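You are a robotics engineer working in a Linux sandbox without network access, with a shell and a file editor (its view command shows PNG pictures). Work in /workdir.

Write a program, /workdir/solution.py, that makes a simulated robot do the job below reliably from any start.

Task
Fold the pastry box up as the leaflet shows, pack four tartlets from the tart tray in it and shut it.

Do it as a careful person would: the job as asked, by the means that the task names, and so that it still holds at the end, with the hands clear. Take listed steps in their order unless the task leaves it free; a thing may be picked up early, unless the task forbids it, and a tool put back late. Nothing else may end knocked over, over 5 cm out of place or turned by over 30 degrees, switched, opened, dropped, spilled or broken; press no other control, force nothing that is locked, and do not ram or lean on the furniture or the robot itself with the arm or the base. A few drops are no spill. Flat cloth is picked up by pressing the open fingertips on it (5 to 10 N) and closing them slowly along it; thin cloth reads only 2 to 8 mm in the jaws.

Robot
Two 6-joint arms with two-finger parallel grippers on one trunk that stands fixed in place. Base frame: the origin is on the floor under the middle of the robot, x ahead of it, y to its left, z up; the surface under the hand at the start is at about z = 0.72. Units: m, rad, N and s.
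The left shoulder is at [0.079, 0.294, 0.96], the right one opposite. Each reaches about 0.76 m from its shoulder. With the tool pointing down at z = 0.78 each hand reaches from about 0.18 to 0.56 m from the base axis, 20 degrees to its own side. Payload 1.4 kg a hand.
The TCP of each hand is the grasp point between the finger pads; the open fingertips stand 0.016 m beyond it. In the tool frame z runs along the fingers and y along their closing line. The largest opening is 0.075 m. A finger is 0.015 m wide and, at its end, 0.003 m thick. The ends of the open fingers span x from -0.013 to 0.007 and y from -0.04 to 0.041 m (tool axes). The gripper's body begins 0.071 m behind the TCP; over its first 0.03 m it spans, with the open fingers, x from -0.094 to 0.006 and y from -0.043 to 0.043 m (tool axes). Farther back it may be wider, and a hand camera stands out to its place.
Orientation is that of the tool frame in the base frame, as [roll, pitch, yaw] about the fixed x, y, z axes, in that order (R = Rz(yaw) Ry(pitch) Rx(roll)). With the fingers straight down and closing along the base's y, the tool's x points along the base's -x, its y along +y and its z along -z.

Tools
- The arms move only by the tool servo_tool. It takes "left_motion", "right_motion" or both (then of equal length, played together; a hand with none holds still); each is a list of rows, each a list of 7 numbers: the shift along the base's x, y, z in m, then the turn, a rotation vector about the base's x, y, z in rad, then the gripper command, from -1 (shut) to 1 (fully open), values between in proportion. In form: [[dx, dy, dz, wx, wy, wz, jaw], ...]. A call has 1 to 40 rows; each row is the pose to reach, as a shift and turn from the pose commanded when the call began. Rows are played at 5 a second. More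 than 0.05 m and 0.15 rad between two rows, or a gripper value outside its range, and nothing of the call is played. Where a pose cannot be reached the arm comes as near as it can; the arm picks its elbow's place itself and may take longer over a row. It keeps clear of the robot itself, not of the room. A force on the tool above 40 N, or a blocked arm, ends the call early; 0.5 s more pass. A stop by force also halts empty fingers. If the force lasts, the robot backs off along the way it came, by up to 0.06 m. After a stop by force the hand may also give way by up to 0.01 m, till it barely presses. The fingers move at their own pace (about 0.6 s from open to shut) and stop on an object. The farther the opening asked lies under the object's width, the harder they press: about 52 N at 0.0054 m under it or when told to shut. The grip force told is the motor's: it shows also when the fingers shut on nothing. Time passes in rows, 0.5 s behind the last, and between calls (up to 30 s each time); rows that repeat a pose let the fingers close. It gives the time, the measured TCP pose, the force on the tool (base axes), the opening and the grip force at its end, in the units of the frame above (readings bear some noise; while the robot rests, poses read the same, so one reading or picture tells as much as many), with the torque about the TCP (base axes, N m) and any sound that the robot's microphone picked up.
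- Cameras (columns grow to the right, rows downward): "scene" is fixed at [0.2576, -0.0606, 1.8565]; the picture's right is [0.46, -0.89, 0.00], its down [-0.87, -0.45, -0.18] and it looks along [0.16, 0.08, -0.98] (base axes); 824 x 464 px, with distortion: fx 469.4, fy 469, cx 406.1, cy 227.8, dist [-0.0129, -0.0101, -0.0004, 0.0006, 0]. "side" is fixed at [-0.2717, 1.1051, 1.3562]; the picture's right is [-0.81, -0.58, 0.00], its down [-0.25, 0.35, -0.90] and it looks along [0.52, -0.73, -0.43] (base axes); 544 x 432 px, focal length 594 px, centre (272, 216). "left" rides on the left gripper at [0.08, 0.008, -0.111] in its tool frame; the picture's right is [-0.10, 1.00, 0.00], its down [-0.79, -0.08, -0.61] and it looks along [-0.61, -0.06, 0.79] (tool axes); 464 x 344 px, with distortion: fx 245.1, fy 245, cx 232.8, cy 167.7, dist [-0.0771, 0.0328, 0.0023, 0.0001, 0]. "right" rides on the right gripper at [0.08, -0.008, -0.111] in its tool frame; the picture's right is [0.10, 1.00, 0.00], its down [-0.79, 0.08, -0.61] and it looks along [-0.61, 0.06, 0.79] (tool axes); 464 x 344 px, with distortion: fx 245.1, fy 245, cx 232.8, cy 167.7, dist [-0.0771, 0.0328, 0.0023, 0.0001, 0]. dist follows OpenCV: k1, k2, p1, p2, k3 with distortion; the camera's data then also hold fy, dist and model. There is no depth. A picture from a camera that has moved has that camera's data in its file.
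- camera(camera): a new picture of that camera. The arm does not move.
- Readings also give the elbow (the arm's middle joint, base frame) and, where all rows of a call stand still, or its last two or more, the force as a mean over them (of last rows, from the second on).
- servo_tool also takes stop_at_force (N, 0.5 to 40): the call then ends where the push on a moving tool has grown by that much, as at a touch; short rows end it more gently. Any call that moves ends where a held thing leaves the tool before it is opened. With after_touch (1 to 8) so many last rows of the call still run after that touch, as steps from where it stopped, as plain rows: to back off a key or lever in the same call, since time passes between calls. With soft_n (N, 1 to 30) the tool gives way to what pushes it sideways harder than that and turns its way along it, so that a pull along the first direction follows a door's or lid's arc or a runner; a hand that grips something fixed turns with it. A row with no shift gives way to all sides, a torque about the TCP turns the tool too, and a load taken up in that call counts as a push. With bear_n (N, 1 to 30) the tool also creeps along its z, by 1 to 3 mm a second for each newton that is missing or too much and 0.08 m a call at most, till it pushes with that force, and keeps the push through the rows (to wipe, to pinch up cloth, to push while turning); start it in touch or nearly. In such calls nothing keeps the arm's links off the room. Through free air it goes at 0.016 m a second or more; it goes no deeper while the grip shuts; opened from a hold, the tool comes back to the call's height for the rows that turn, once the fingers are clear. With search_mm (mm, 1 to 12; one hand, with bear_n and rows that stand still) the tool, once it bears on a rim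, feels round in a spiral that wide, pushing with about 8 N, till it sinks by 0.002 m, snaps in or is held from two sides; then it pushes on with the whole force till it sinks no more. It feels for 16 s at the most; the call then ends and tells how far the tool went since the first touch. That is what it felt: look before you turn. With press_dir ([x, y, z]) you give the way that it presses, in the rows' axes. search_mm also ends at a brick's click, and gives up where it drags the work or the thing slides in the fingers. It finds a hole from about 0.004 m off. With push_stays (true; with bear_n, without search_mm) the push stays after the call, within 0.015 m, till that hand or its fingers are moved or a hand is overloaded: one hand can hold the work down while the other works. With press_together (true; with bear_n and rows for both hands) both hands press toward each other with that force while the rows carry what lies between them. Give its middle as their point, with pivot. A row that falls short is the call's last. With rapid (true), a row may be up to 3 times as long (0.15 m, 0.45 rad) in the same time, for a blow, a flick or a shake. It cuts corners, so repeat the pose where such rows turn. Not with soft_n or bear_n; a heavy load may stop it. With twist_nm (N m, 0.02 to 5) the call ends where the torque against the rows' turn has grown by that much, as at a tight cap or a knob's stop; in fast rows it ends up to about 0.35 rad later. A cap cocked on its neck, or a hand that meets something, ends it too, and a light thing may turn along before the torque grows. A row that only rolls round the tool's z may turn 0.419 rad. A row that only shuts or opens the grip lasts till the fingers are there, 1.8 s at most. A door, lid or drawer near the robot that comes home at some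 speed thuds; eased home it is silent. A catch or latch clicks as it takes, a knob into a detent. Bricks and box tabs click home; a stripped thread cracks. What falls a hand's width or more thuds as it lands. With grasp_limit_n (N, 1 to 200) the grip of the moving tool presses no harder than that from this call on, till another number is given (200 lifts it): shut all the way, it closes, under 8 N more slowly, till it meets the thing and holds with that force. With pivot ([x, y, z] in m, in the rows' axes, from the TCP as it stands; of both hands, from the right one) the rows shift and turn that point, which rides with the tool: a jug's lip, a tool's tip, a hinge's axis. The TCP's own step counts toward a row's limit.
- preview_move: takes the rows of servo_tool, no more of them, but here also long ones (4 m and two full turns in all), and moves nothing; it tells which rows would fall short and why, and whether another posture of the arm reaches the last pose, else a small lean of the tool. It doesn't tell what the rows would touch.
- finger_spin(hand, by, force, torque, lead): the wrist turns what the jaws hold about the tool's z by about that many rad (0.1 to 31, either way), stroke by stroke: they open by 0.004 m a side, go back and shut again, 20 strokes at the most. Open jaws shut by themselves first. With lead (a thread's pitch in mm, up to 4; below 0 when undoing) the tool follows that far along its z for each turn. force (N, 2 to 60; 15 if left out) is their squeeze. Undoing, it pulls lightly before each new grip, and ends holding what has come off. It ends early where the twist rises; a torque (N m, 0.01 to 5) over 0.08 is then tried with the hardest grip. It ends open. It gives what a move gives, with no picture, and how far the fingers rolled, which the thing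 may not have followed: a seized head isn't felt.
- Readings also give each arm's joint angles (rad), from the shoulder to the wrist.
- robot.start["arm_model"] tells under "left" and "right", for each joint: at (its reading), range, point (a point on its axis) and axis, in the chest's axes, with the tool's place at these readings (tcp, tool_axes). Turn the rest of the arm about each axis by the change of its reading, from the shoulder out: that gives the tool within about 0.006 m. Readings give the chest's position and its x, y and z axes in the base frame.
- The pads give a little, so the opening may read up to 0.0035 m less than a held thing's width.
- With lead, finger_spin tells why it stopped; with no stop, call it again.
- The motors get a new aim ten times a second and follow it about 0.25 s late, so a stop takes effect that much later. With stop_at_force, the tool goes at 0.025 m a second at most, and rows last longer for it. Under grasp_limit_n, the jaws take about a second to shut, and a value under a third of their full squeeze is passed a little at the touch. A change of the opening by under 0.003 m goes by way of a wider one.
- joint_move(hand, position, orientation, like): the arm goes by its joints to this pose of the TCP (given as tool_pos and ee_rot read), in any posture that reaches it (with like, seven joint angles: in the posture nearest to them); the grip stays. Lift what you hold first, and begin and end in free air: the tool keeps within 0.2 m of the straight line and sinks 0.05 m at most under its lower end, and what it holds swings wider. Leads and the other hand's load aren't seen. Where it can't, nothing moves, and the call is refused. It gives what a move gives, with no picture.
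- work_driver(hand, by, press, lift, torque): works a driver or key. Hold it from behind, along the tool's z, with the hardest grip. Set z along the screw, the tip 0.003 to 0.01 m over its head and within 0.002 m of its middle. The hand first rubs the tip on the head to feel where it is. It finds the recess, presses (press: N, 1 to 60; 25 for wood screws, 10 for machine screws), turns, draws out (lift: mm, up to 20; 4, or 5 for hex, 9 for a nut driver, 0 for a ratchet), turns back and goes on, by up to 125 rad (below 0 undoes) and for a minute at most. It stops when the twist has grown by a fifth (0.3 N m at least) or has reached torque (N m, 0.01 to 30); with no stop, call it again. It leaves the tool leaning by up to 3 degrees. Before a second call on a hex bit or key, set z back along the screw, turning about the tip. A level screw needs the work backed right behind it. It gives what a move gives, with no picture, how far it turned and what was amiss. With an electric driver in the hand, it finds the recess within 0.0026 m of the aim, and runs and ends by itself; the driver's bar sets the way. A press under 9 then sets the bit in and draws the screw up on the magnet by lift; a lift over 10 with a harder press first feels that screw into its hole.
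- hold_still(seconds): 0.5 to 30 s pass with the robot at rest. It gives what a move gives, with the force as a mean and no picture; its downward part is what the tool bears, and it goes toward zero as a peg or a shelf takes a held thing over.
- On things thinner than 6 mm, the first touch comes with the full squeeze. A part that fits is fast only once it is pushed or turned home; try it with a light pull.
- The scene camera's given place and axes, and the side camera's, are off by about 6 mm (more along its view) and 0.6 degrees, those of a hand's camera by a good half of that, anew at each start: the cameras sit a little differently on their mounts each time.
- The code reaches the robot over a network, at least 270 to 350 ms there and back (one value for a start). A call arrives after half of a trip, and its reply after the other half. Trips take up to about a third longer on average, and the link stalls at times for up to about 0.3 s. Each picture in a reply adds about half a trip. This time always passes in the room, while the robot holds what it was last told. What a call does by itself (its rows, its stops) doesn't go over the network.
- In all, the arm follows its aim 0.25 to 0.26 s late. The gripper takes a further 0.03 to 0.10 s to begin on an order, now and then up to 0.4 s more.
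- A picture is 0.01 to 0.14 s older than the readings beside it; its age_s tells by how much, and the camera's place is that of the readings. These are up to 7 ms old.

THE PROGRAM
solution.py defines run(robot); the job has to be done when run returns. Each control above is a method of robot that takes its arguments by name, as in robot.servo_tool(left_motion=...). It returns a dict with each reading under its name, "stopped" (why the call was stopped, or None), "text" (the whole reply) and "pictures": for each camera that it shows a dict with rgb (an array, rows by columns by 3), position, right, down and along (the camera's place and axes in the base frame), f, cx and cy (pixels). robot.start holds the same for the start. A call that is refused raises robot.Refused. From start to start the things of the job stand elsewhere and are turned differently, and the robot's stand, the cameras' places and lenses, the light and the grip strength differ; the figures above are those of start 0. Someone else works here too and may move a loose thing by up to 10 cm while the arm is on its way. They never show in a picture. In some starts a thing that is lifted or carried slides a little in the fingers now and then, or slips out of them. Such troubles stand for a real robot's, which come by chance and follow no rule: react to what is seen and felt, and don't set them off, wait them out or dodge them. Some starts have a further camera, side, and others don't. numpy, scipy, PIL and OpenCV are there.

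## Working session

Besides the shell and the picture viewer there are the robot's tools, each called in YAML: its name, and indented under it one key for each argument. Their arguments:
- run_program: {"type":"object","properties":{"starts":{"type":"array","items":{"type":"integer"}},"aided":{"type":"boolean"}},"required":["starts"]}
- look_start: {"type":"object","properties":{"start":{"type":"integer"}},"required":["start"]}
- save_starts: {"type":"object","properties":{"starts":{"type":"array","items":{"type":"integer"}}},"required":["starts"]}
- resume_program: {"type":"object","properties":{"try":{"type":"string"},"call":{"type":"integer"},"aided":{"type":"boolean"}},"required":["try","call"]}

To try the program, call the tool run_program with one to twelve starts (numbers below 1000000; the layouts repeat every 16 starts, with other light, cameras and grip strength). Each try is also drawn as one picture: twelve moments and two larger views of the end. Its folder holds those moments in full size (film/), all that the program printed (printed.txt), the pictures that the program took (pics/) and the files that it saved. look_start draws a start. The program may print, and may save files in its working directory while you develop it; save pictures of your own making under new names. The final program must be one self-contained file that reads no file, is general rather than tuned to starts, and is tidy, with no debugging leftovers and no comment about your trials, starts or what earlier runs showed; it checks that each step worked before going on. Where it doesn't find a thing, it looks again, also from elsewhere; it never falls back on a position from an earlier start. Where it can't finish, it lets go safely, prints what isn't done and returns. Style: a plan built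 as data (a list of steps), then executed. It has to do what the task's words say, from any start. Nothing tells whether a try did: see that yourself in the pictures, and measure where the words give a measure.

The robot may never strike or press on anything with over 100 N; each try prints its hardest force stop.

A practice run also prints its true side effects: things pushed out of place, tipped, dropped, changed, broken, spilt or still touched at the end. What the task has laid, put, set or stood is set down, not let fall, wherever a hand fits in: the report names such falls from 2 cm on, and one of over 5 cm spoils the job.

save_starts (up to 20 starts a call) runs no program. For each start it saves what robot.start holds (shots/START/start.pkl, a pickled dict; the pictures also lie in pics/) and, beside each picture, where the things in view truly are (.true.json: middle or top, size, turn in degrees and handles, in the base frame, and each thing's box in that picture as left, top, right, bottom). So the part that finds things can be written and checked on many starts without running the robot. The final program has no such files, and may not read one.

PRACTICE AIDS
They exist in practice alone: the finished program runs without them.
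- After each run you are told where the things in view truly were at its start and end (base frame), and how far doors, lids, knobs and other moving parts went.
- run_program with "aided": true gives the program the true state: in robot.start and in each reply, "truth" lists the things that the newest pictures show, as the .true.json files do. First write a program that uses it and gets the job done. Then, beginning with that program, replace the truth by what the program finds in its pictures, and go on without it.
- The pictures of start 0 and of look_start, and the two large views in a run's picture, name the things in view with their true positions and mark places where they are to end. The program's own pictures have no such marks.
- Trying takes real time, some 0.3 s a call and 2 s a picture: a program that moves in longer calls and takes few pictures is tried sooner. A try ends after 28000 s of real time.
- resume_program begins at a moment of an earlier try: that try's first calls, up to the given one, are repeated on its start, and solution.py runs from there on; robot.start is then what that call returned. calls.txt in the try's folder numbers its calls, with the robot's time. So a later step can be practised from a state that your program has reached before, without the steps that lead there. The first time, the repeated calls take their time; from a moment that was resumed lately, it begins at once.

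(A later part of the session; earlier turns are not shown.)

run_program:
  starts: [112,113,114,115,117,119,121,122,123,124,125,126]
  aided: true

```text
start 112: the program ran to its end; ended at 1174 s after 522 calls; force stops 0; side effects: none; picture: runs/107_start112/film.png
truly, at the start (base frame, m): pastry box middle [0.398, 0.245, 0.721], turned 11.0 degrees; tartlet middle [0.358, -0.016, 0.733], turned -123.0 degrees; pastry box inside top [0.397, 0.246, 0.723], turned 11.0 degrees; tartlet middle [0.554, -0.133, 0.733], turned -54.0 degrees; tartlet middle [0.427, -0.051, 0.733], turned -100.0 degrees; tartlet middle [0.486, -0.098, 0.733], turned -77.0 degrees; pastry box left side middle [0.299, 0.226, 0.721], turned to 0.0 degrees (shut 90.0, open 0.0); pastry box front wall middle [0.418, 0.141, 0.721], turned to -0.0 degrees (shut 90.0, open 0.0); pastry box back wall middle [0.378, 0.348, 0.721], turned to -0.0 degrees (shut 90.0, open 0.0); pastry box right side middle [0.496, 0.264, 0.721], turned to 0.0 degrees (shut 90.0, open 0.0); pastry box wall top middle [0.422, 0.12, 0.721], turned to 0.0 degrees (shut 90.0, open 0.0); pastry box left front ear middle [0.32, 0.122, 0.721], turned to 0.0 degrees (shut 90.0, open 0.0); pastry box left back ear middle [0.28, 0.328, 0.721], turned to 0.0 degrees (shut 90.0, open 0.0); pump valve middle [0.32, -0.407, 0.73], turned -90.0 degrees; pastry box inner wall middle [0.426, 0.099, 0.721], turned to 0.0 degrees (shut 90.0, open 0.0); pastry box right front ear middle [0.516, 0.16, 0.721], turned to 0.0 degrees (shut 90.0, open 0.0)
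truly, at the end (base frame, m): pastry box middle [0.352, 0.143, 0.721], turned 0.0 degrees; tartlet middle [0.386, 0.185, 0.732], turned -28.0 degrees; pastry box inside top [0.352, 0.144, 0.723], turned 0.0 degrees; tartlet middle [0.319, 0.181, 0.732], turned -52.0 degrees; tartlet middle [0.386, 0.114, 0.732], turned -49.0 degrees; tartlet middle [0.318, 0.112, 0.732], turned -120.0 degrees; pump valve middle [0.32, -0.407, 0.73], turned -90.0 degrees; push bar middle [0.302, -0.65, 0.732], turned -90.0 degrees; seal ring middle [0.395, -0.482, 0.724], turned -90.0 degrees; seal ring middle [0.395, -0.407, 0.724], turned -90.0 degrees; pump barrel middle [0.48, -0.407, 0.755], turned -90.0 degrees; jam filler base middle [0.459, -0.65, 0.753], turned -90.0 degrees; hopper lid middle [0.41, -0.307, 0.736], turned -90.0 degrees; piston middle [0.555, -0.482, 0.769], turned -90.0 degrees; pastry box left back ear middle [0.292, 0.226, 0.74], turned to 89.7 degrees (shut 90.0, open 0.0); piston middle [0.555, -0.407, 0.769], turned -90.0 degrees
truly, parts that move: pastry box left side turns from 90 (shut) to 0 (open) degrees: 0 at the start, -1.3 to 137.7 on the way, 89.6 at the end; pastry box front wall turns from 90 (shut) to 0 (open) degrees: -0 at the start, -0 to 92.7 on the way, 89.2 at the end; pastry box back wall turns from 90 (shut) to 0 (open) degrees: -0 at the start, -9.4 to 90.7 on the way, 86.2 at the end; pastry box right side turns from 90 (shut) to 0 (open) degrees: 0 at the start, -0.4 to 145.3 on the way, 91.2 at the end; pastry box wall top turns from 90 (shut) to 0 (open) degrees: 0 at the start, 0 to 101.6 on the way, 81.9 at the end; pastry box left front ear turns from 90 (shut) to 0 (open) degrees: 0 at the start, -4.7 to 154.7 on the way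, 89.5 at the end; pastry box left back ear turns from 90 (shut) to 0 (open) degrees: 0 at the start, -5 to 166.3 on the way, 89.7 at the end; pastry box inner wall turns from 90 (shut) to 0 (open) degrees: 0 at the start, 0 to 110 on the way, 96.9 at the end

start 113: the program ran to its end; ended at 1930 s after 888 calls; force stops 2, the hardest at 42 N; side effects: tart tray was pushed out of place; picture: runs/107_start113/film.png
truly, at the start (base frame, m): pastry box middle [0.283, 0.138, 0.721], turned 21.0 degrees; tartlet middle [0.472, -0.081, 0.733], turned -27.0 degrees; pastry box inside top [0.282, 0.14, 0.723], turned 21.0 degrees; tartlet middle [0.542, -0.051, 0.733], turned -4.0 degrees; tartlet middle [0.326, -0.127, 0.733], turned -73.0 degrees; tartlet middle [0.397, -0.096, 0.733], turned -50.0 degrees; pastry box right side middle [0.377, 0.174, 0.721], turned to 0.0 degrees (shut 90.0, open 0.0); tart tray middle [0.434, -0.089, 0.724], turned -73.0 degrees; pastry box right back ear middle [0.339, 0.271, 0.721], turned to 0.0 degrees (shut 90.0, open 0.0); pastry box back wall middle [0.246, 0.237, 0.721], turned to -0.0 degrees (shut 90.0, open 0.0); pastry box right front ear middle [0.414, 0.074, 0.721], turned to 0.0 degrees (shut 90.0, open 0.0); hopper lid middle [0.31, -0.357, 0.736], turned -90.0 degrees; pastry box front wall middle [0.32, 0.04, 0.721], turned to -0.0 degrees (shut 90.0, open 0.0); pastry box wall top middle [0.328, 0.019, 0.721], turned to 0.0 degrees (shut 90.0, open 0.0); pastry box inner wall middle [0.336, -0.001, 0.721], turned to 0.0 degrees (shut 90.0, open 0.0); pastry box left side middle [0.189, 0.103, 0.721], turned to 0.0 degrees (shut 90.0, open 0.0)
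truly, at the end (base frame, m): pastry box middle [0.408, 0.252, 0.722], turned -1.0 degrees; tartlet middle [0.432, 0.311, 0.732], turned 1.0 degrees; pastry box inside top [0.408, 0.254, 0.723], turned -1.0 degrees; tartlet middle [0.379, 0.311, 0.732], turned -29.0 degrees; tartlet middle [0.441, 0.23, 0.732], turned -36.0 degrees; tartlet middle [0.373, 0.231, 0.732], turned -69.0 degrees; pastry box lid flap middle [0.412, 0.47, 0.871], turned to 45.3 degrees (shut 90.0, open 0.0); pastry box left lid wing middle [0.321, 0.425, 0.795], turned to 9.5 degrees (shut 90.0, open 0.0); pastry box lid middle [0.411, 0.424, 0.792], turned to 47.2 degrees (shut 90.0, open 0.0); seal ring middle [0.295, -0.532, 0.724], turned -90.0 degrees; pump valve middle [0.22, -0.457, 0.73], turned -90.0 degrees; seal ring middle [0.295, -0.457, 0.724], turned -90.0 degrees; pump barrel middle [0.38, -0.457, 0.755], turned -90.0 degrees; pastry box left back ear middle [0.349, 0.34, 0.74], turned to 80.6 degrees (shut 90.0, open 0.0); pastry box right lid wing middle [0.488, 0.413, 0.802], turned to 89.6 degrees (shut 90.0, open 0.0); hopper lid middle [0.31, -0.357, 0.736], turned -90.0 degrees
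truly, parts that move: pastry box right side turns from 90 (shut) to 0 (open) degrees: 0 at the start, -0.3 to 145.8 on the way, 91.5 at the end; pastry box right back ear turns from 90 (shut) to 0 (open) degrees: 0 at the start, -25.8 to 156.1 on the way, 87.1 at the end; pastry box back wall turns from 90 (shut) to 0 (open) degrees: -0 at the start, -2.4 to 90.7 on the way, 36.9 at the end; pastry box right front ear turns from 90 (shut) to 0 (open) degrees: 0 at the start, -22.8 to 105.9 on the way, 89.5 at the end; pastry box front wall turns from 90 (shut) to 0 (open) degrees: -0 at the start, -0 to 93.2 on the way, 89.2 at the end; pastry box wall top turns from 90 (shut) to 0 (open) degrees: 0 at the start, 0 to 116.5 on the way, 95.2 at the end; pastry box inner wall turns from 90 (shut) to 0 (open) degrees: 0 at the start, 0 to 111 on the way, 83.6 at the end; pastry box left side turns from 90 (shut) to 0 (open) degrees: 0 at the start, -0.8 to 139.7 on the way, 89.7 at the end
Could not shut the lid: the box is not where it was. Not done: shut the lid.

start 114: the program ran to its end; ended at 1194 s after 518 calls; force stops 0; side effects: none; picture: runs/107_start114/film.png
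truly, at the start (base frame, m): pastry box middle [0.46, 0.165, 0.721], turned -7.0 degrees; tartlet middle [0.564, -0.1, 0.733], turned 74.0 degrees; pastry box inside top [0.46, 0.167, 0.723], turned -7.0 degrees; tartlet middle [0.418, -0.059, 0.733], turned 120.0 degrees; tartlet middle [0.489, -0.087, 0.733], turned 97.0 degrees; tartlet middle [0.342, -0.047, 0.733], turned 143.0 degrees; pastry box left side middle [0.361, 0.177, 0.721], turned to 0.0 degrees (shut 90.0, open 0.0); pastry box left back ear middle [0.373, 0.281, 0.721], turned to 0.0 degrees (shut 90.0, open 0.0); tart tray middle [0.453, -0.073, 0.724], turned 74.0 degrees; pastry box left front ear middle [0.348, 0.072, 0.721], turned to 0.0 degrees (shut 90.0, open 0.0); pastry box inner wall middle [0.442, 0.018, 0.721], turned to 0.0 degrees (shut 90.0, open 0.0); pastry box back wall middle [0.473, 0.27, 0.721], turned to -0.0 degrees (shut 90.0, open 0.0); pastry box wall top middle [0.445, 0.039, 0.721], turned to 0.0 degrees (shut 90.0, open 0.0); pastry box front wall middle [0.448, 0.061, 0.721], turned to -0.0 degrees (shut 90.0, open 0.0); pastry box left lid wing middle [0.394, 0.383, 0.721], turned to 0.0 degrees (shut 90.0, open 0.0); pastry box right side middle [0.56, 0.153, 0.721], turned to 0.0 degrees (shut 90.0, open 0.0)
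truly, at the end (base frame, m): pastry box middle [0.355, 0.089, 0.721], turned -1.0 degrees; tartlet middle [0.389, 0.126, 0.732], turned 94.0 degrees; pastry box inside top [0.355, 0.09, 0.723], turned -1.0 degrees; tartlet middle [0.326, 0.127, 0.732], turned 103.0 degrees; tartlet middle [0.39, 0.057, 0.732], turned 138.0 degrees; tartlet middle [0.325, 0.06, 0.732], turned 144.0 degrees; pump valve middle [0.32, -0.457, 0.73], turned -90.0 degrees; seal ring middle [0.395, -0.532, 0.724], turned -90.0 degrees; seal ring middle [0.395, -0.457, 0.724], turned -90.0 degrees; push bar middle [0.302, -0.7, 0.732], turned -90.0 degrees; pump barrel middle [0.48, -0.457, 0.755], turned -90.0 degrees; hopper lid middle [0.41, -0.357, 0.736], turned -90.0 degrees; jam filler base middle [0.459, -0.7, 0.753], turned -90.0 degrees; piston middle [0.555, -0.532, 0.769], turned -90.0 degrees; piston middle [0.555, -0.457, 0.769], turned -90.0 degrees; dishcloth middle [0.365, 0.802, 0.725]
truly, parts that move: pastry box left side turns from 90 (shut) to 0 (open) degrees: 0 at the start, -0.4 to 135.7 on the way, 89.6 at the end; pastry box left back ear turns from 90 (shut) to 0 (open) degrees: 0 at the start, -1.4 to 166.7 on the way, 89.8 at the end; pastry box left front ear turns from 90 (shut) to 0 (open) degrees: 0 at the start, -1.9 to 156.6 on the way, 89.5 at the end; pastry box inner wall turns from 90 (shut) to 0 (open) degrees: 0 at the start, 0 to 110.4 on the way, 96.6 at the end; pastry box back wall turns from 90 (shut) to 0 (open) degrees: -0 at the start, -1.9 to 90.7 on the way, 86.3 at the end; pastry box wall top turns from 90 (shut) to 0 (open) degrees: 0 at the start, 0 to 97.3 on the way, 82.2 at the end; pastry box front wall turns from 90 (shut)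 to 0 (open) degrees: -0 at the start, -0 to 93.8 on the way, 89.2 at the end; pastry box left lid wing turns from 90 (shut) to 0 (open) degrees: 0 at the start, 0 to 147.8 on the way, 87.7 at the end

start 115: the program ran to its end; ended at 1157 s after 505 calls; force stops 0; side effects: none; picture: runs/107_start115/film.png
truly, at the start (base frame, m): pastry box middle [0.447, 0.081, 0.721], turned 16.0 degrees; tartlet middle [0.523, -0.269, 0.733], turned -94.0 degrees; pastry box inside top [0.446, 0.083, 0.723], turned 16.0 degrees; tartlet middle [0.658, -0.338, 0.733], turned -48.0 degrees; tartlet middle [0.451, -0.241, 0.733], turned -117.0 degrees; tartlet middle [0.587, -0.31, 0.733], turned -71.0 degrees; pastry box left side middle [0.35, 0.054, 0.721], turned to 0.0 degrees (shut 90.0, open 0.0); pastry box left back ear middle [0.323, 0.155, 0.721], turned to 0.0 degrees (shut 90.0, open 0.0); pastry box left front ear middle [0.379, -0.048, 0.721], turned to 0.0 degrees (shut 90.0, open 0.0); pastry box back wall middle [0.418, 0.182, 0.721], turned to -0.0 degrees (shut 90.0, open 0.0); pastry box front wall middle [0.475, -0.02, 0.721], turned to -0.0 degrees (shut 90.0, open 0.0); pastry box left lid wing middle [0.303, 0.257, 0.721], turned to 0.0 degrees (shut 90.0, open 0.0); pastry box wall top middle [0.481, -0.041, 0.721], turned to 0.0 degrees (shut 90.0, open 0.0); pastry box inner wall middle [0.487, -0.062, 0.721], turned to 0.0 degrees (shut 90.0, open 0.0); pastry box lid middle [0.391, 0.279, 0.721], turned to 0.0 degrees (shut 90.0, open 0.0); pastry box right side middle [0.543, 0.108, 0.721], turned to 0.0 degrees (shut 90.0, open 0.0)
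truly, at the end (base frame, m): pastry box middle [0.378, 0.062, 0.721], turned -1.0 degrees; tartlet middle [0.411, 0.1, 0.732], turned 3.0 degrees; pastry box inside top [0.378, 0.064, 0.723], turned -1.0 degrees; tartlet middle [0.345, 0.103, 0.732], turned -47.0 degrees; tartlet middle [0.412, 0.031, 0.732], turned -26.0 degrees; tartlet middle [0.344, 0.034, 0.732], turned -77.0 degrees; pump valve middle [0.37, -0.607, 0.73], turned -90.0 degrees; seal ring middle [0.445, -0.607, 0.724], turned -90.0 degrees; hopper lid middle [0.46, -0.507, 0.736], turned -90.0 degrees; seal ring middle [0.445, -0.682, 0.724], turned -90.0 degrees; pump barrel middle [0.53, -0.607, 0.755], turned -90.0 degrees; push bar middle [0.352, -0.85, 0.732], turned -90.0 degrees; pastry box left back ear middle [0.319, 0.146, 0.74], turned to 89.6 degrees (shut 90.0, open 0.0); piston middle [0.605, -0.607, 0.769], turned -90.0 degrees; pastry box back wall middle [0.379, 0.15, 0.74], turned to 86.2 degrees (shut 90.0, open 0.0); piston middle [0.605, -0.682, 0.769], turned -90.0 degrees
truly, parts that move: pastry box left side turns from 90 (shut) to 0 (open) degrees: 0 at the start, -0.2 to 138.2 on the way, 89.5 at the end; pastry box left back ear turns from 90 (shut) to 0 (open) degrees: 0 at the start, -5.8 to 161.8 on the way, 89.6 at the end; pastry box left front ear turns from 90 (shut) to 0 (open) degrees: 0 at the start, -5.4 to 155.7 on the way, 89.4 at the end; pastry box back wall turns from 90 (shut) to 0 (open) degrees: -0 at the start, -10.6 to 90.7 on the way, 86.2 at the end; pastry box front wall turns from 90 (shut) to 0 (open) degrees: -0 at the start, -0 to 93.5 on the way, 89.2 at the end; pastry box left lid wing turns from 90 (shut) to 0 (open) degrees: 0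 at the start, 0 to 145.9 on the way, 87.1 at the end; pastry box wall top turns from 90 (shut) to 0 (open) degrees: 0 at the start, 0 to 108.4 on the way, 85.7 at the end; pastry box inner wall turns from 90 (shut) to 0 (open) degrees: 0 at the start, -2.4 to 109.1 on the way, 93.2 at the end

start 117: the program ran to its end; ended at 1159 s after 520 calls; force stops 0; side effects: none; picture: runs/107_start117/film.png
truly, at the start (base frame, m): pastry box middle [0.329, 0.148, 0.721], turned -15.0 degrees; tartlet middle [0.476, -0.146, 0.733], turned 22.0 degrees; pastry box inside top [0.329, 0.15, 0.723], turned -15.0 degrees; tartlet middle [0.315, -0.308, 0.733], turned -47.0 degrees; tartlet middle [0.365, -0.25, 0.733], turned -24.0 degrees; tartlet middle [0.426, -0.204, 0.733], turned -1.0 degrees; tart tray middle [0.396, -0.227, 0.724], turned -47.0 degrees; pastry box front wall middle [0.301, 0.047, 0.721], turned to -0.0 degrees (shut 90.0, open 0.0); pastry box left front ear middle [0.205, 0.072, 0.721], turned to 0.0 degrees (shut 90.0, open 0.0); pastry box wall top middle [0.296, 0.026, 0.721], turned to 0.0 degrees (shut 90.0, open 0.0); hopper lid middle [0.31, -0.457, 0.736], turned -90.0 degrees; pastry box inner wall middle [0.29, 0.005, 0.721], turned to 0.0 degrees (shut 90.0, open 0.0); pastry box left side middle [0.232, 0.175, 0.721], turned to 0.0 degrees (shut 90.0, open 0.0); pastry box right front ear middle [0.398, 0.02, 0.721], turned to 0.0 degrees (shut 90.0, open 0.0); pastry box right side middle [0.426, 0.122, 0.721], turned to 0.0 degrees (shut 90.0, open 0.0); pastry box back wall middle [0.357, 0.25, 0.721], turned to -0.0 degrees (shut 90.0, open 0.0)
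truly, at the end (base frame, m): pastry box middle [0.393, 0.066, 0.721], turned 1.0 degrees; tartlet middle [0.427, 0.108, 0.732], turned 36.0 degrees; pastry box inside top [0.393, 0.068, 0.723], turned 1.0 degrees; tartlet middle [0.364, 0.104, 0.732], turned 9.0 degrees; tartlet middle [0.43, 0.04, 0.732], turned 11.0 degrees; tartlet middle [0.361, 0.034, 0.732], turned 5.0 degrees; pump valve middle [0.22, -0.557, 0.73], turned -90.0 degrees; seal ring middle [0.295, -0.557, 0.724], turned -90.0 degrees; pump barrel middle [0.38, -0.557, 0.755], turned -90.0 degrees; hopper lid middle [0.31, -0.457, 0.736], turned -90.0 degrees; seal ring middle [0.295, -0.632, 0.724], turned -90.0 degrees; piston middle [0.455, -0.557, 0.769], turned -90.0 degrees; piston middle [0.455, -0.632, 0.769], turned -90.0 degrees; push bar middle [0.202, -0.8, 0.732], turned -90.0 degrees; jam filler base middle [0.359, -0.8, 0.753], turned -90.0 degrees; tart tray middle [0.396, -0.227, 0.724], turned -47.0 degrees
truly, parts that move: pastry box front wall turns from 90 (shut) to 0 (open) degrees: -0 at the start, -0 to 91.9 on the way, 89.2 at the end; pastry box left front ear turns from 90 (shut) to 0 (open) degrees: 0 at the start, -8.8 to 153.4 on the way, 89.4 at the end; pastry box wall top turns from 90 (shut) to 0 (open) degrees: 0 at the start, 0 to 109.1 on the way, 85.9 at the end; pastry box inner wall turns from 90 (shut) to 0 (open) degrees: 0 at the start, -2.5 to 108.6 on the way, 93 at the end; pastry box left side turns from 90 (shut) to 0 (open) degrees: 0 at the start, -0.2 to 140.3 on the way, 89.5 at the end; pastry box right front ear turns from 90 (shut) to 0 (open) degrees: 0 at the start, -23.2 to 150.1 on the way, 89.4 at the end; pastry box right side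 turns from 90 (shut) to 0 (open) degrees: 0 at the start, -0.3 to 146 on the way, 89.5 at the end; pastry box back wall turns from 90 (shut) to 0 (open) degrees: -0 at the start, -9.4 to 90.7 on the way, 86.2 at the end

start 119: the program ran to its end; ended at 1231 s after 546 calls; force stops 0; side effects: none; picture: runs/107_start119/film.png
truly, at the start (base frame, m): pastry box middle [0.352, -0.018, 0.721], turned -15.0 degrees; tartlet middle [0.374, -0.299, 0.733], turned 121.0 degrees; pastry box inside top [0.352, -0.016, 0.723], turned -15.0 degrees; tartlet middle [0.521, -0.337, 0.733], turned 75.0 degrees; tartlet middle [0.299, -0.287, 0.733], turned 144.0 degrees; tartlet middle [0.446, -0.326, 0.733], turned 98.0 degrees; pastry box left side middle [0.255, 0.008, 0.721], turned to 0.0 degrees (shut 90.0, open 0.0); pastry box left front ear middle [0.227, -0.094, 0.721], turned to 0.0 degrees (shut 90.0, open 0.0); pastry box left back ear middle [0.283, 0.109, 0.721], turned to 0.0 degrees (shut 90.0, open 0.0); pastry box front wall middle [0.324, -0.12, 0.721], turned to -0.0 degrees (shut 90.0, open 0.0); pastry box wall top middle [0.318, -0.141, 0.721], turned to 0.0 degrees (shut 90.0, open 0.0); pastry box back wall middle [0.379, 0.084, 0.721], turned to -0.0 degrees (shut 90.0, open 0.0); pastry box inner wall middle [0.313, -0.161, 0.721], turned to 0.0 degrees (shut 90.0, open 0.0); tart tray middle [0.41, -0.312, 0.724], turned 75.0 degrees; pastry box right side middle [0.448, -0.044, 0.721], turned to 0.0 degrees (shut 90.0, open 0.0); hopper lid middle [0.36, -0.507, 0.736], turned -90.0 degrees
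truly, at the end (base frame, m): pastry box middle [0.374, 0.066, 0.721], turned 1.0 degrees; tartlet middle [0.408, 0.105, 0.732], turned 116.0 degrees; pastry box inside top [0.374, 0.068, 0.723], turned 1.0 degrees; tartlet middle [0.343, 0.102, 0.732], turned 128.0 degrees; tartlet middle [0.406, 0.035, 0.732], turned -101.0 degrees; tartlet middle [0.339, 0.03, 0.732], turned 163.0 degrees; pump valve middle [0.27, -0.607, 0.73], turned -90.0 degrees; hopper lid middle [0.36, -0.507, 0.736], turned -90.0 degrees; seal ring middle [0.345, -0.607, 0.724], turned -90.0 degrees; dishcloth middle [0.315, 0.652, 0.725]; pump barrel middle [0.43, -0.607, 0.755], turned -90.0 degrees; seal ring middle [0.345, -0.682, 0.724], turned -90.0 degrees; piston middle [0.505, -0.607, 0.769], turned -90.0 degrees; tart tray middle [0.41, -0.312, 0.724], turned 75.0 degrees; piston middle [0.505, -0.682, 0.769], turned -90.0 degrees; cocoa bowl middle [0.332, 0.84, 0.747], turned -90.0 degrees
truly, parts that move: pastry box left side turns from 90 (shut) to 0 (open) degrees: 0 at the start, -0.3 to 138.5 on the way, 89.4 at the end; pastry box left front ear turns from 90 (shut) to 0 (open) degrees: 0 at the start, -5.9 to 146.5 on the way, 89.4 at the end; pastry box left back ear turns from 90 (shut) to 0 (open) degrees: 0 at the start, -6.5 to 150 on the way, 89.5 at the end; pastry box front wall turns from 90 (shut) to 0 (open) degrees: -0 at the start, -0 to 92.3 on the way, 89.2 at the end; pastry box wall top turns from 90 (shut) to 0 (open) degrees: 0 at the start, 0 to 98.2 on the way, 83.7 at the end; pastry box back wall turns from 90 (shut) to 0 (open) degrees: -0 at the start, -1.4 to 90.7 on the way, 86.2 at the end; pastry box inner wall turns from 90 (shut) to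 0 (open) degrees: 0 at the start, 0 to 109 on the way, 95.2 at the end; pastry box right side turns from 90 (shut) to 0 (open) degrees: 0 at the start, -0.2 to 145.6 on the way, 89.6 at the end

start 121: the program ran to its end; ended at 1236 s after 534 calls; force stops 0; side effects: none; picture: runs/107_start121/film.png
truly, at the start (base frame, m): pastry box middle [0.423, 0.003, 0.721], turned 8.0 degrees; tartlet middle [0.617, -0.223, 0.733], turned 126.0 degrees; pastry box inside top [0.423, 0.005, 0.723], turned 8.0 degrees; tartlet middle [0.541, -0.232, 0.733], turned 149.0 degrees; tartlet middle [0.689, -0.198, 0.733], turned 103.0 degrees; tartlet middle [0.468, -0.257, 0.733], turned 172.0 degrees; pastry box left back ear middle [0.31, 0.094, 0.721], turned to 0.0 degrees (shut 90.0, open 0.0); pastry box left side middle [0.324, -0.01, 0.721], turned to 0.0 degrees (shut 90.0, open 0.0); pastry box back wall middle [0.409, 0.108, 0.721], turned to -0.0 degrees (shut 90.0, open 0.0); pastry box left lid wing middle [0.305, 0.197, 0.721], turned to 0.0 degrees (shut 90.0, open 0.0); pastry box left front ear middle [0.338, -0.115, 0.721], turned to 0.0 degrees (shut 90.0, open 0.0); pastry box lid middle [0.395, 0.207, 0.721], turned to 0.0 degrees (shut 90.0, open 0.0); pastry box front wall middle [0.437, -0.101, 0.721], turned to -0.0 degrees (shut 90.0, open 0.0); pastry box wall top middle [0.44, -0.123, 0.721], turned to 0.0 degrees (shut 90.0, open 0.0); pastry box inner wall middle [0.443, -0.144, 0.721], turned to 0.0 degrees (shut 90.0, open 0.0); pastry box right back ear middle [0.508, 0.12, 0.721], turned to 0.0 degrees (shut 90.0, open 0.0)
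truly, at the end (base frame, m): pastry box middle [0.389, 0.057, 0.721], turned 1.0 degrees; tartlet middle [0.423, 0.1, 0.732], turned 128.0 degrees; pastry box inside top [0.389, 0.059, 0.723], turned 1.0 degrees; tartlet middle [0.358, 0.095, 0.732], turned 143.0 degrees; tartlet middle [0.421, 0.028, 0.732], turned -161.0 degrees; tartlet middle [0.358, 0.03, 0.732], turned -145.0 degrees; pump valve middle [0.37, -0.607, 0.73], turned -90.0 degrees; hopper lid middle [0.46, -0.507, 0.736], turned -90.0 degrees; dishcloth middle [0.415, 0.652, 0.725]; seal ring middle [0.445, -0.607, 0.724], turned -90.0 degrees; seal ring middle [0.445, -0.682, 0.724], turned -90.0 degrees; pump barrel middle [0.53, -0.607, 0.755], turned -90.0 degrees; push bar middle [0.352, -0.85, 0.732], turned -90.0 degrees; piston middle [0.605, -0.607, 0.769], turned -90.0 degrees; cocoa bowl middle [0.432, 0.84, 0.747], turned -90.0 degrees; piston middle [0.605, -0.682, 0.769], turned -90.0 degrees
truly, parts that move: pastry box left back ear turns from 90 (shut) to 0 (open) degrees: 0 at the start, -2.5 to 157.3 on the way, 89.6 at the end; pastry box left side turns from 90 (shut) to 0 (open) degrees: 0 at the start, -1.2 to 136.5 on the way, 89.4 at the end; pastry box back wall turns from 90 (shut) to 0 (open) degrees: -0 at the start, -3.8 to 90.7 on the way, 86.2 at the end; pastry box left lid wing turns from 90 (shut) to 0 (open) degrees: 0 at the start, 0 to 147.5 on the way, 87.4 at the end; pastry box left front ear turns from 90 (shut) to 0 (open) degrees: 0 at the start, -3 to 146.2 on the way, 89.5 at the end; pastry box lid turns from 90 (shut) to 0 (open) degrees: 0 at the start, -1.6 to 95.5 on the way, 95.5 at the end; pastry box front wall turns from 90 (shut) to 0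 (open) degrees: -0 at the start, -0 to 93.3 on the way, 89.3 at the end; pastry box wall top turns from 90 (shut) to 0 (open) degrees: 0 at the start, 0 to 97 on the way, 80.4 at the end

start 122: the program ran to its end; ended at 1327 s after 573 calls; force stops 0; side effects: none; picture: runs/107_start122/film.png
truly, at the start (base frame, m): pastry box middle [0.467, 0.17, 0.721], turned -21.0 degrees; tartlet middle [0.509, -0.157, 0.733], turned -117.0 degrees; pastry box inside top [0.468, 0.171, 0.723], turned -21.0 degrees; tartlet middle [0.454, -0.104, 0.733], turned -140.0 degrees; tartlet middle [0.607, -0.273, 0.733], turned -71.0 degrees; tartlet middle [0.552, -0.22, 0.733], turned -94.0 degrees; pastry box left front ear middle [0.336, 0.106, 0.721], turned to 0.0 degrees (shut 90.0, open 0.0); pastry box inner wall middle [0.414, 0.031, 0.721], turned to 0.0 degrees (shut 90.0, open 0.0); pastry box wall top middle [0.422, 0.051, 0.721], turned to 0.0 degrees (shut 90.0, open 0.0); pastry box front wall middle [0.43, 0.071, 0.721], turned to -0.0 degrees (shut 90.0, open 0.0); pump valve middle [0.37, -0.507, 0.73], turned -90.0 degrees; pastry box left side middle [0.374, 0.205, 0.721], turned to 0.0 degrees (shut 90.0, open 0.0); seal ring middle [0.445, -0.507, 0.724], turned -90.0 degrees; pastry box right front ear middle [0.523, 0.035, 0.721], turned to 0.0 degrees (shut 90.0, open 0.0); seal ring middle [0.445, -0.582, 0.724], turned -90.0 degrees; hopper lid middle [0.46, -0.407, 0.736], turned -90.0 degrees
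truly, at the end (base frame, m): pastry box middle [0.384, 0.063, 0.721], turned -1.0 degrees; tartlet middle [0.421, 0.106, 0.732], turned -39.0 degrees; pastry box inside top [0.384, 0.065, 0.723], turned -1.0 degrees; tartlet middle [0.355, 0.103, 0.732], turned -62.0 degrees; tartlet middle [0.416, 0.038, 0.732], turned 0.0 degrees; tartlet middle [0.355, 0.036, 0.732], turned -132.0 degrees; pump valve middle [0.37, -0.507, 0.73], turned -90.0 degrees; seal ring middle [0.445, -0.507, 0.724], turned -90.0 degrees; seal ring middle [0.445, -0.582, 0.724], turned -90.0 degrees; hopper lid middle [0.46, -0.407, 0.736], turned -90.0 degrees; push bar middle [0.352, -0.75, 0.732], turned -90.0 degrees; pump barrel middle [0.53, -0.507, 0.755], turned -90.0 degrees; dishcloth middle [0.415, 0.752, 0.725]; piston middle [0.605, -0.507, 0.769], turned -90.0 degrees; piston middle [0.605, -0.582, 0.769], turned -90.0 degrees; jam filler base middle [0.509, -0.75, 0.753], turned -90.0 degrees
truly, parts that move: pastry box left front ear turns from 90 (shut) to 0 (open) degrees: 0 at the start, -3.7 to 151.4 on the way, 89.5 at the end; pastry box inner wall turns from 90 (shut) to 0 (open) degrees: 0 at the start, 0 to 110.7 on the way, 97.8 at the end; pastry box wall top turns from 90 (shut) to 0 (open) degrees: 0 at the start, 0 to 96.6 on the way, 81 at the end; pastry box front wall turns from 90 (shut) to 0 (open) degrees: -0 at the start, -0 to 92.8 on the way, 89.3 at the end; pastry box left side turns from 90 (shut) to 0 (open) degrees: 0 at the start, -0.2 to 137.1 on the way, 89.6 at the end; pastry box right front ear turns from 90 (shut) to 0 (open) degrees: 0 at the start, -24 to 150.8 on the way, 89.5 at the end; pastry box left lid wing turns from 90 (shut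) to 0 (open) degrees: 0 at the start, 0 to 148.8 on the way, 88.5 at the end; pastry box left back ear turns from 90 (shut) to 0 (open) degrees: 0 at the start, -3.7 to 154.5 on the way, 89.5 at the end

start 123: the program ran to its end; ended at 1215 s after 557 calls; force stops 0; side effects: none; picture: runs/107_start123/film.png
truly, at the start (base frame, m): pastry box middle [0.33, 0.072, 0.721], turned 11.0 degrees; tartlet middle [0.473, -0.216, 0.733], turned 132.0 degrees; pastry box inside top [0.329, 0.074, 0.723], turned 11.0 degrees; tartlet middle [0.423, -0.273, 0.733], turned 155.0 degrees; tartlet middle [0.31, -0.375, 0.733], turned -159.0 degrees; tartlet middle [0.361, -0.318, 0.733], turned 178.0 degrees; pastry box left side middle [0.231, 0.053, 0.721], turned to 0.0 degrees (shut 90.0, open 0.0); tart tray middle [0.392, -0.296, 0.724], turned 132.0 degrees; pastry box left front ear middle [0.251, -0.051, 0.721], turned to 0.0 degrees (shut 90.0, open 0.0); pastry box front wall middle [0.349, -0.031, 0.721], turned to -0.0 degrees (shut 90.0, open 0.0); pastry box wall top middle [0.353, -0.053, 0.721], turned to 0.0 degrees (shut 90.0, open 0.0); pastry box inner wall middle [0.357, -0.074, 0.721], turned to 0.0 degrees (shut 90.0, open 0.0); pastry box left back ear middle [0.212, 0.156, 0.721], turned to 0.0 degrees (shut 90.0, open 0.0); pastry box back wall middle [0.31, 0.175, 0.721], turned to -0.0 degrees (shut 90.0, open 0.0); pastry box right side middle [0.428, 0.091, 0.721], turned to 0.0 degrees (shut 90.0, open 0.0); hopper lid middle [0.36, -0.507, 0.736], turned -90.0 degrees
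truly, at the end (base frame, m): pastry box middle [0.384, 0.045, 0.721], turned 0.0 degrees; tartlet middle [0.419, 0.083, 0.732], turned 153.0 degrees; pastry box inside top [0.384, 0.046, 0.723], turned 0.0 degrees; tartlet middle [0.354, 0.084, 0.732], turned -171.0 degrees; tartlet middle [0.42, 0.019, 0.732], turned -136.0 degrees; tartlet middle [0.355, 0.019, 0.732], turned -96.0 degrees; pump valve middle [0.27, -0.607, 0.73], turned -90.0 degrees; hopper lid middle [0.36, -0.507, 0.736], turned -90.0 degrees; seal ring middle [0.345, -0.607, 0.724], turned -90.0 degrees; dishcloth middle [0.315, 0.652, 0.725]; pump barrel middle [0.43, -0.607, 0.755], turned -90.0 degrees; seal ring middle [0.345, -0.682, 0.724], turned -90.0 degrees; piston middle [0.505, -0.607, 0.769], turned -90.0 degrees; tart tray middle [0.392, -0.296, 0.724], turned 132.0 degrees; piston middle [0.505, -0.682, 0.769], turned -90.0 degrees; push bar middle [0.252, -0.85, 0.732], turned -90.0 degrees
truly, parts that move: pastry box left side turns from 90 (shut) to 0 (open) degrees: 0 at the start, -0.7 to 141 on the way, 89.6 at the end; pastry box left front ear turns from 90 (shut) to 0 (open) degrees: 0 at the start, -10.4 to 150.4 on the way, 89.4 at the end; pastry box front wall turns from 90 (shut) to 0 (open) degrees: -0 at the start, -0 to 91.4 on the way, 89.2 at the end; pastry box wall top turns from 90 (shut) to 0 (open) degrees: 0 at the start, 0 to 118.5 on the way, 85.2 at the end; pastry box inner wall turns from 90 (shut) to 0 (open) degrees: 0 at the start, -2.9 to 110.6 on the way, 93.7 at the end; pastry box left back ear turns from 90 (shut) to 0 (open) degrees: 0 at the start, -13.2 to 149.5 on the way, 89.6 at the end; pastry box back wall turns from 90 (shut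) to 0 (open) degrees: -0 at the start, -6.8 to 90.7 on the way, 86.2 at the end; pastry box right side turns from 90 (shut) to 0 (open) degrees: 0 at the start, -0.3 to 144.7 on the way, 89.4 at the end

start 124: the program ran to its end; ended at 1137 s after 498 calls; force stops 0; side effects: none; picture: runs/107_start124/film.png
truly, at the start (base frame, m): pastry box middle [0.453, 0.164, 0.721], turned -11.0 degrees; tartlet middle [0.394, -0.118, 0.733], turned -97.0 degrees; pastry box inside top [0.453, 0.165, 0.723], turned -11.0 degrees; tartlet middle [0.622, -0.139, 0.733], turned -28.0 degrees; tartlet middle [0.545, -0.137, 0.733], turned -51.0 degrees; tartlet middle [0.471, -0.12, 0.733], turned -74.0 degrees; pastry box left front ear middle [0.334, 0.079, 0.721], turned to 0.0 degrees (shut 90.0, open 0.0); pastry box left side middle [0.354, 0.183, 0.721], turned to 0.0 degrees (shut 90.0, open 0.0); pastry box front wall middle [0.432, 0.06, 0.721], turned to -0.0 degrees (shut 90.0, open 0.0); pastry box wall top middle [0.428, 0.039, 0.721], turned to 0.0 degrees (shut 90.0, open 0.0); pastry box inner wall middle [0.423, 0.018, 0.721], turned to 0.0 degrees (shut 90.0, open 0.0); tart tray middle [0.508, -0.129, 0.724], turned -97.0 degrees; pastry box left back ear middle [0.375, 0.286, 0.721], turned to 0.0 degrees (shut 90.0, open 0.0); hopper lid middle [0.41, -0.407, 0.736], turned -90.0 degrees; pastry box right front ear middle [0.53, 0.04, 0.721], turned to 0.0 degrees (shut 90.0, open 0.0); pastry box back wall middle [0.473, 0.267, 0.721], turned to -0.0 degrees (shut 90.0, open 0.0)
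truly, at the end (base frame, m): pastry box middle [0.385, 0.065, 0.721], turned 0.0 degrees; tartlet middle [0.421, 0.107, 0.732], turned -9.0 degrees; pastry box inside top [0.385, 0.067, 0.723], turned 0.0 degrees; tartlet middle [0.357, 0.102, 0.732], turned -45.0 degrees; tartlet middle [0.416, 0.036, 0.732], turned 36.0 degrees; tartlet middle [0.353, 0.036, 0.732], turned -90.0 degrees; pump valve middle [0.32, -0.507, 0.73], turned -90.0 degrees; seal ring middle [0.395, -0.507, 0.724], turned -90.0 degrees; seal ring middle [0.395, -0.582, 0.724], turned -90.0 degrees; hopper lid middle [0.41, -0.407, 0.736], turned -90.0 degrees; pump barrel middle [0.48, -0.507, 0.755], turned -90.0 degrees; push bar middle [0.302, -0.75, 0.732], turned -90.0 degrees; dishcloth middle [0.365, 0.752, 0.725]; piston middle [0.555, -0.507, 0.769], turned -90.0 degrees; piston middle [0.555, -0.582, 0.769], turned -90.0 degrees; jam filler base middle [0.459, -0.75, 0.753], turned -90.0 degrees
truly, parts that move: pastry box left front ear turns from 90 (shut) to 0 (open) degrees: 0 at the start, -6.6 to 149.8 on the way, 89.5 at the end; pastry box left side turns from 90 (shut) to 0 (open) degrees: 0 at the start, -1.5 to 138.9 on the way, 89.6 at the end; pastry box front wall turns from 90 (shut) to 0 (open) degrees: -0 at the start, -0 to 90.8 on the way, 89.2 at the end; pastry box wall top turns from 90 (shut) to 0 (open) degrees: 0 at the start, 0 to 103.2 on the way, 82 at the end; pastry box inner wall turns from 90 (shut) to 0 (open) degrees: 0 at the start, 0 to 109.5 on the way, 96.8 at the end; pastry box left back ear turns from 90 (shut) to 0 (open) degrees: 0 at the start, -7.4 to 156.1 on the way, 89.7 at the end; pastry box right front ear turns from 90 (shut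) to 0 (open) degrees: 0 at the start, -24.8 to 146 on the way, 89.5 at the end; pastry box back wall turns from 90 (shut) to 0 (open) degrees: -0 at the start, -3.8 to 90.7 on the way, 86.2 at the end

start 125: the program ran to its end; ended at 1225 s after 525 calls; force stops 0; side effects: none; picture: runs/107_start125/film.png
truly, at the start (base frame, m): pastry box middle [0.431, 0.116, 0.721], turned -174.0 degrees; tartlet middle [0.642, -0.248, 0.733], turned -40.0 degrees; pastry box inside top [0.431, 0.114, 0.723], turned -174.0 degrees; tartlet middle [0.49, -0.259, 0.733], turned -86.0 degrees; tartlet middle [0.717, -0.235, 0.733], turned -17.0 degrees; tartlet middle [0.566, -0.246, 0.733], turned -63.0 degrees; pastry box right back ear middle [0.342, 0.002, 0.721], turned to 0.0 degrees (shut 90.0, open 0.0); pastry box right side middle [0.332, 0.106, 0.721], turned to 0.0 degrees (shut 90.0, open 0.0); pastry box right lid wing middle [0.362, -0.1, 0.721], turned to 0.0 degrees (shut 90.0, open 0.0); pastry box back wall middle [0.442, 0.011, 0.721], turned to -0.0 degrees (shut 90.0, open 0.0); pastry box right front ear middle [0.321, 0.211, 0.721], turned to 0.0 degrees (shut 90.0, open 0.0); pastry box lid flap middle [0.461, -0.184, 0.721], turned to 0.0 degrees (shut 90.0, open 0.0); pastry box lid middle [0.452, -0.088, 0.721], turned to 0.0 degrees (shut 90.0, open 0.0); pastry box front wall middle [0.421, 0.221, 0.721], turned to -0.0 degrees (shut 90.0, open 0.0); pastry box wall top middle [0.418, 0.242, 0.721], turned to 0.0 degrees (shut 90.0, open 0.0); pastry box inner wall middle [0.416, 0.264, 0.721], turned to 0.0 degrees (shut 90.0, open 0.0)
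truly, at the end (base frame, m): pastry box middle [0.378, 0.064, 0.721], turned 1.0 degrees; tartlet middle [0.413, 0.103, 0.732], turned 13.0 degrees; pastry box inside top [0.378, 0.066, 0.723], turned 1.0 degrees; tartlet middle [0.35, 0.099, 0.732], turned -20.0 degrees; tartlet middle [0.413, 0.036, 0.732], turned -25.0 degrees; tartlet middle [0.348, 0.033, 0.732], turned -41.0 degrees; pump valve middle [0.32, -0.607, 0.73], turned -90.0 degrees; hopper lid middle [0.41, -0.507, 0.736], turned -90.0 degrees; seal ring middle [0.395, -0.607, 0.724], turned -90.0 degrees; dishcloth middle [0.365, 0.652, 0.725]; seal ring middle [0.395, -0.682, 0.724], turned -90.0 degrees; pump barrel middle [0.48, -0.607, 0.755], turned -90.0 degrees; piston middle [0.555, -0.607, 0.769], turned -90.0 degrees; piston middle [0.555, -0.682, 0.769], turned -90.0 degrees; push bar middle [0.302, -0.85, 0.732], turned -90.0 degrees; pastry box left back ear middle [0.317, 0.146, 0.74], turned to 89.5 degrees (shut 90.0, open 0.0)
truly, parts that move: pastry box right back ear turns from 90 (shut) to 0 (open) degrees: 0 at the start, -26.1 to 161 on the way, 89.3 at the end; pastry box right side turns from 90 (shut) to 0 (open) degrees: 0 at the start, -2 to 145.9 on the way, 91.5 at the end; pastry box right lid wing turns from 90 (shut) to 0 (open) degrees: 0 at the start, -0.1 to 148.8 on the way, 88.8 at the end; pastry box back wall turns from 90 (shut) to 0 (open) degrees: -0 at the start, -5.4 to 90.7 on the way, 86.2 at the end; pastry box right front ear turns from 90 (shut) to 0 (open) degrees: 0 at the start, -22.6 to 147.1 on the way, 89.5 at the end; pastry box lid flap turns from 90 (shut) to 0 (open) degrees: 0 at the start, -6.7 to 105.4 on the way, 83.1 at the end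; pastry box lid turns from 90 (shut) to 0 (open) degrees: 0 at the start, -3.1 to 96.1 on the way, 96.1 at the end; pastry box front wall turns from 90 (shut) to 0 (open) degrees: -0 at the start, -0 to 92.7 on the way, 89.2 at the end

start 126: the program ran to its end; ended at 1149 s after 492 calls; force stops 0; side effects: none; picture: runs/107_start126/film.png
truly, at the start (base frame, m): pastry box middle [0.455, 0.301, 0.721], turned 19.0 degrees; tartlet middle [0.521, -0.086, 0.733], turned -94.0 degrees; pastry box inside top [0.454, 0.303, 0.723], turned 19.0 degrees; tartlet middle [0.657, -0.154, 0.733], turned -48.0 degrees; tartlet middle [0.586, -0.127, 0.733], turned -71.0 degrees; tartlet middle [0.45, -0.059, 0.733], turned -117.0 degrees; pump valve middle [0.37, -0.457, 0.73], turned -90.0 degrees; seal ring middle [0.445, -0.457, 0.724], turned -90.0 degrees; pastry box left front ear middle [0.395, 0.168, 0.721], turned to 0.0 degrees (shut 90.0, open 0.0); seal ring middle [0.445, -0.532, 0.724], turned -90.0 degrees; hopper lid middle [0.46, -0.357, 0.736], turned -90.0 degrees; pastry box left side middle [0.36, 0.269, 0.721], turned to 0.0 degrees (shut 90.0, open 0.0); pump barrel middle [0.53, -0.457, 0.755], turned -90.0 degrees; pastry box left back ear middle [0.326, 0.367, 0.721], turned to 0.0 degrees (shut 90.0, open 0.0); pastry box front wall middle [0.489, 0.202, 0.721], turned to -0.0 degrees (shut 90.0, open 0.0); pastry box wall top middle [0.496, 0.181, 0.721], turned to 0.0 degrees (shut 90.0, open 0.0)
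truly, at the end (base frame, m): pastry box middle [0.355, 0.127, 0.721], turned -1.0 degrees; tartlet middle [0.392, 0.168, 0.732], turned -35.0 degrees; pastry box inside top [0.355, 0.129, 0.723], turned -1.0 degrees; tartlet middle [0.323, 0.167, 0.732], turned -57.0 degrees; tartlet middle [0.388, 0.096, 0.732], turned -69.0 degrees; tartlet middle [0.322, 0.098, 0.732], turned -105.0 degrees; pump valve middle [0.37, -0.457, 0.73], turned -90.0 degrees; seal ring middle [0.445, -0.532, 0.724], turned -90.0 degrees; push bar middle [0.352, -0.7, 0.732], turned -90.0 degrees; seal ring middle [0.445, -0.457, 0.724], turned -90.0 degrees; hopper lid middle [0.46, -0.357, 0.736], turned -90.0 degrees; pump barrel middle [0.53, -0.457, 0.755], turned -90.0 degrees; pastry box left back ear middle [0.295, 0.211, 0.74], turned to 89.8 degrees (shut 90.0, open 0.0); pastry box back wall middle [0.356, 0.215, 0.74], turned to 86.2 degrees (shut 90.0, open 0.0); jam filler base middle [0.509, -0.7, 0.753], turned -90.0 degrees; dishcloth middle [0.415, 0.802, 0.725]
truly, parts that move: pastry box left front ear turns from 90 (shut) to 0 (open) degrees: 0 at the start, -2.6 to 157.9 on the way, 89.5 at the end; pastry box left side turns from 90 (shut) to 0 (open) degrees: 0 at the start, -0.7 to 136.3 on the way, 89.4 at the end; pastry box left back ear turns from 90 (shut) to 0 (open) degrees: 0 at the start, -2.1 to 167.7 on the way, 89.8 at the end; pastry box front wall turns from 90 (shut) to 0 (open) degrees: -0 at the start, -0 to 92.4 on the way, 89.3 at the end; pastry box wall top turns from 90 (shut) to 0 (open) degrees: 0 at the start, 0 to 97.8 on the way, 80.4 at the end; pastry box left lid wing turns from 90 (shut) to 0 (open) degrees: 0 at the start,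 0 to 148.6 on the way, 88.2 at the end; pastry box lid flap turns from 90 (shut) to 0 (open) degrees: 0 at the start, -10.3 to 106.9 on the way, 83.7 at the end; pastry box lid turns from 90 (shut) to 0 (open) degrees: 0 at the start, -0.9 to 95.5 on the way, 95.5 at the end
```

```bash
cd /workdir; for s in 112 113 114 115 117 119 121 122 123 124 125 126; do echo "-- $s $(grep '== step 21' runs/107_start$s/all.txt | grep -o 'BW.*')"; grep '!!' runs/107_start$s/all.txt | grep -v "click\|reach" | cut -c1-130 | head -14; done
```

```text
-- 112 
-- 113 
  !! tray moved 1 -7
  !! 670 shut the lid failed: the box does not look shut
  !! 731 shut the lid failed: the box does not look shut
  !! tray moved -2 -62
  !! 778 stopped in row 7 (left hand): the force on the tool passed its limit at 40 N (the readings
  !! 811 shut the lid failed: the box does not look shut
  !! 854 stopped in row 6 (left hand): the force on the tool passed its limit at 42 N (the readings
  !! 887 shut the lid failed: the box is not where it was
-- 114 
  !! tray moved -1 -10
-- 115 
-- 117 
  !! 179 stopped in row 1 (left hand): the held thing left the tool; the commanded pose is now the 
  !! 179 raise the front wall failed: the card is not in the fingers
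  !! 239 stopped in row 4 (right hand): the held thing left the tool; the commanded pose is now the
  !! 241 stopped in row 6 (right hand): the held thing left the tool; the commanded pose is now the
-- 119 
  !! 232 stopped in row 2 (right hand): the held thing left the tool; the commanded pose is now the
-- 121 
-- 122 
-- 123 
  !! 249 roll the inner wall over the ears and lock it failed: the card is not in the fingers
-- 124 
-- 125 
-- 126 
```

```bash
cd /workdir && grep -n "== step\|failed\|tray moved" runs/107_start113/all.txt | cut -c1-170
```

```text
3:== step 0 find_things [] call 5 t10 | box -17 -5 1 y1 t0  
14:== step 1 calibrate ['left'] call 17 t35 | box -6 -3 1 y1 t0  
19:== step 2 place_blank [] call 23 t49 | box -7 -11 1 y1 t0  
30:== step 3 calibrate ['right'] call 36 t82 | box -3 2 1 y1 t0  
50:== step 4 raise_side ['RS', 'RBE'] call 77 t158 | box 7 -10 2 y0 t0 RS51 RBE35 LBE1 
68:== step 5 raise_side ['LS', 'LBE'] call 109 t225 | box 6 -4 2 y-0 t0 RS51 LS47 RBE35 LBE31 LW1 
74:== step 6 bend ['RS', 14, 12] call 118 t256 | box 4 -8 2 y-1 t0 RS87 LS47 RFE-10 RBE-4 LBE31 
80:== step 7 bend ['LS', 14, 12] call 128 t291 | box 6 -5 1 y-1 t0 RS87 LS83 RBE-4 LW1 
89:== step 8 fold_ear ['left', 'LBE', 80] call 143 t330 | box 8 -4 1 y-1 t0 RS87 LS79 RFE-10 LBE81 
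95:== step 9 fold_ear ['left', 'RBE', 80] call 154 t356 | box 7 -6 1 y-1 t0 RS78 LS79 RFE-10 RBE80 LBE81 
104:== step 10 fold_ear ['right', 'LFE', 78] call 170 t402 | box 6 -2 1 y-1 t0 RS78 LS79 RFE-10 LFE73 RBE80 LBE80 
110:== step 11 fold_ear ['right', 'RFE', 76] call 181 t434 | box 6 -2 1 y-0 t0 RS81 LS79 RFE68 LFE73 RBE80 LBE80 
117:== step 12 tip_over ['FW'] call 193 t472 | box 9 2 2 y-0 t0 RS76 LS83 RFE68 LFE73 RBE80 LBE80 FW32 
119:  !! tray moved 1 -7
159:  !! 257 roll the inner wall over the ears and lock it failed: the tabs did not click
160:Try 1 to roll the inner wall over the ears and lock it failed: the tabs did not click.
191:  !! 309 roll the inner wall over the ears and lock it failed: the tabs did not click
192:Try 2 to roll the inner wall over the ears and lock it failed: the tabs did not click.
223:  !! 363 roll the inner wall over the ears and lock it failed: the tabs did not click
224:Try 3 to roll the inner wall over the ears and lock it failed: the tabs did not click.
247:== step 13 roll_front [] call 405 t920 | box 7 0 1 y-1 t0 RS88 LS88 RFE89 LFE89 RBE80 LBE80 FW89 WT81 IW98 
254:== step 14 tip_over ['BW'] call 417 t957 | box 8 -4 1 y-1 t0 RS91 LS88 RFE90 RBE85 LBE80 FW89 WT81 IW98 BW30 
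266:== step 15 raise_lid [] call 443 t1017 | box 4 -8 1 y-1 t0 RS91 LS88 RFE90 LFE90 FW91 WT82 IW98 TUCK1 
281:== step 16 fold_wing ['RW'] call 470 t1087 | box 4 -8 1 y-1 t0 RS91 LS88 RFE90 LFE90 FW91 WT84 IW97 LID7 RW88 TUCK-1 
298:== step 17 fold_wing ['LW'] call 507 t1172 | box 6 -5 1 y-0 t0 RS91 LS88 RFE90 LFE90 FW91 WT86 IW95 LW87 TUCK-1 
306:== step 18 fold_tuck [] call 522 t1208 | box 7 -4 1 y-0 t0 RS91 LS89 RFE90 LFE90 FW90 WT86 IW95 LW87 TUCK58 
308:== step 19 bring_to_tray [] call 530 t1222 | box 1 -7 1 y0 t0 RS91 LS89 RFE90 LFE89 RBE86 LBE84 FW89 WT86 IW93 
356:== step 20 pack [4] call 613 t1406 | box 4 -4 1 y-1 t0 RS91 LS89 RFE90 FW89 WT86 IW93 LW87 TUCK58 
389:  !! 670 shut the lid failed: the box does not look shut
390:Try 1 to shut the lid failed: the box does not look shut.
426:  !! 731 shut the lid failed: the box does not look shut
427:Try 2 to shut the lid failed: the box does not look shut.
432:  !! tray moved -2 -62
470:  !! 811 shut the lid failed: the box does not look shut
471:Try 3 to shut the lid failed: the box does not look shut.
512:  !! 887 shut the lid failed: the box is not where it was
513:Try 4 to shut the lid failed: the box is not where it was.
```

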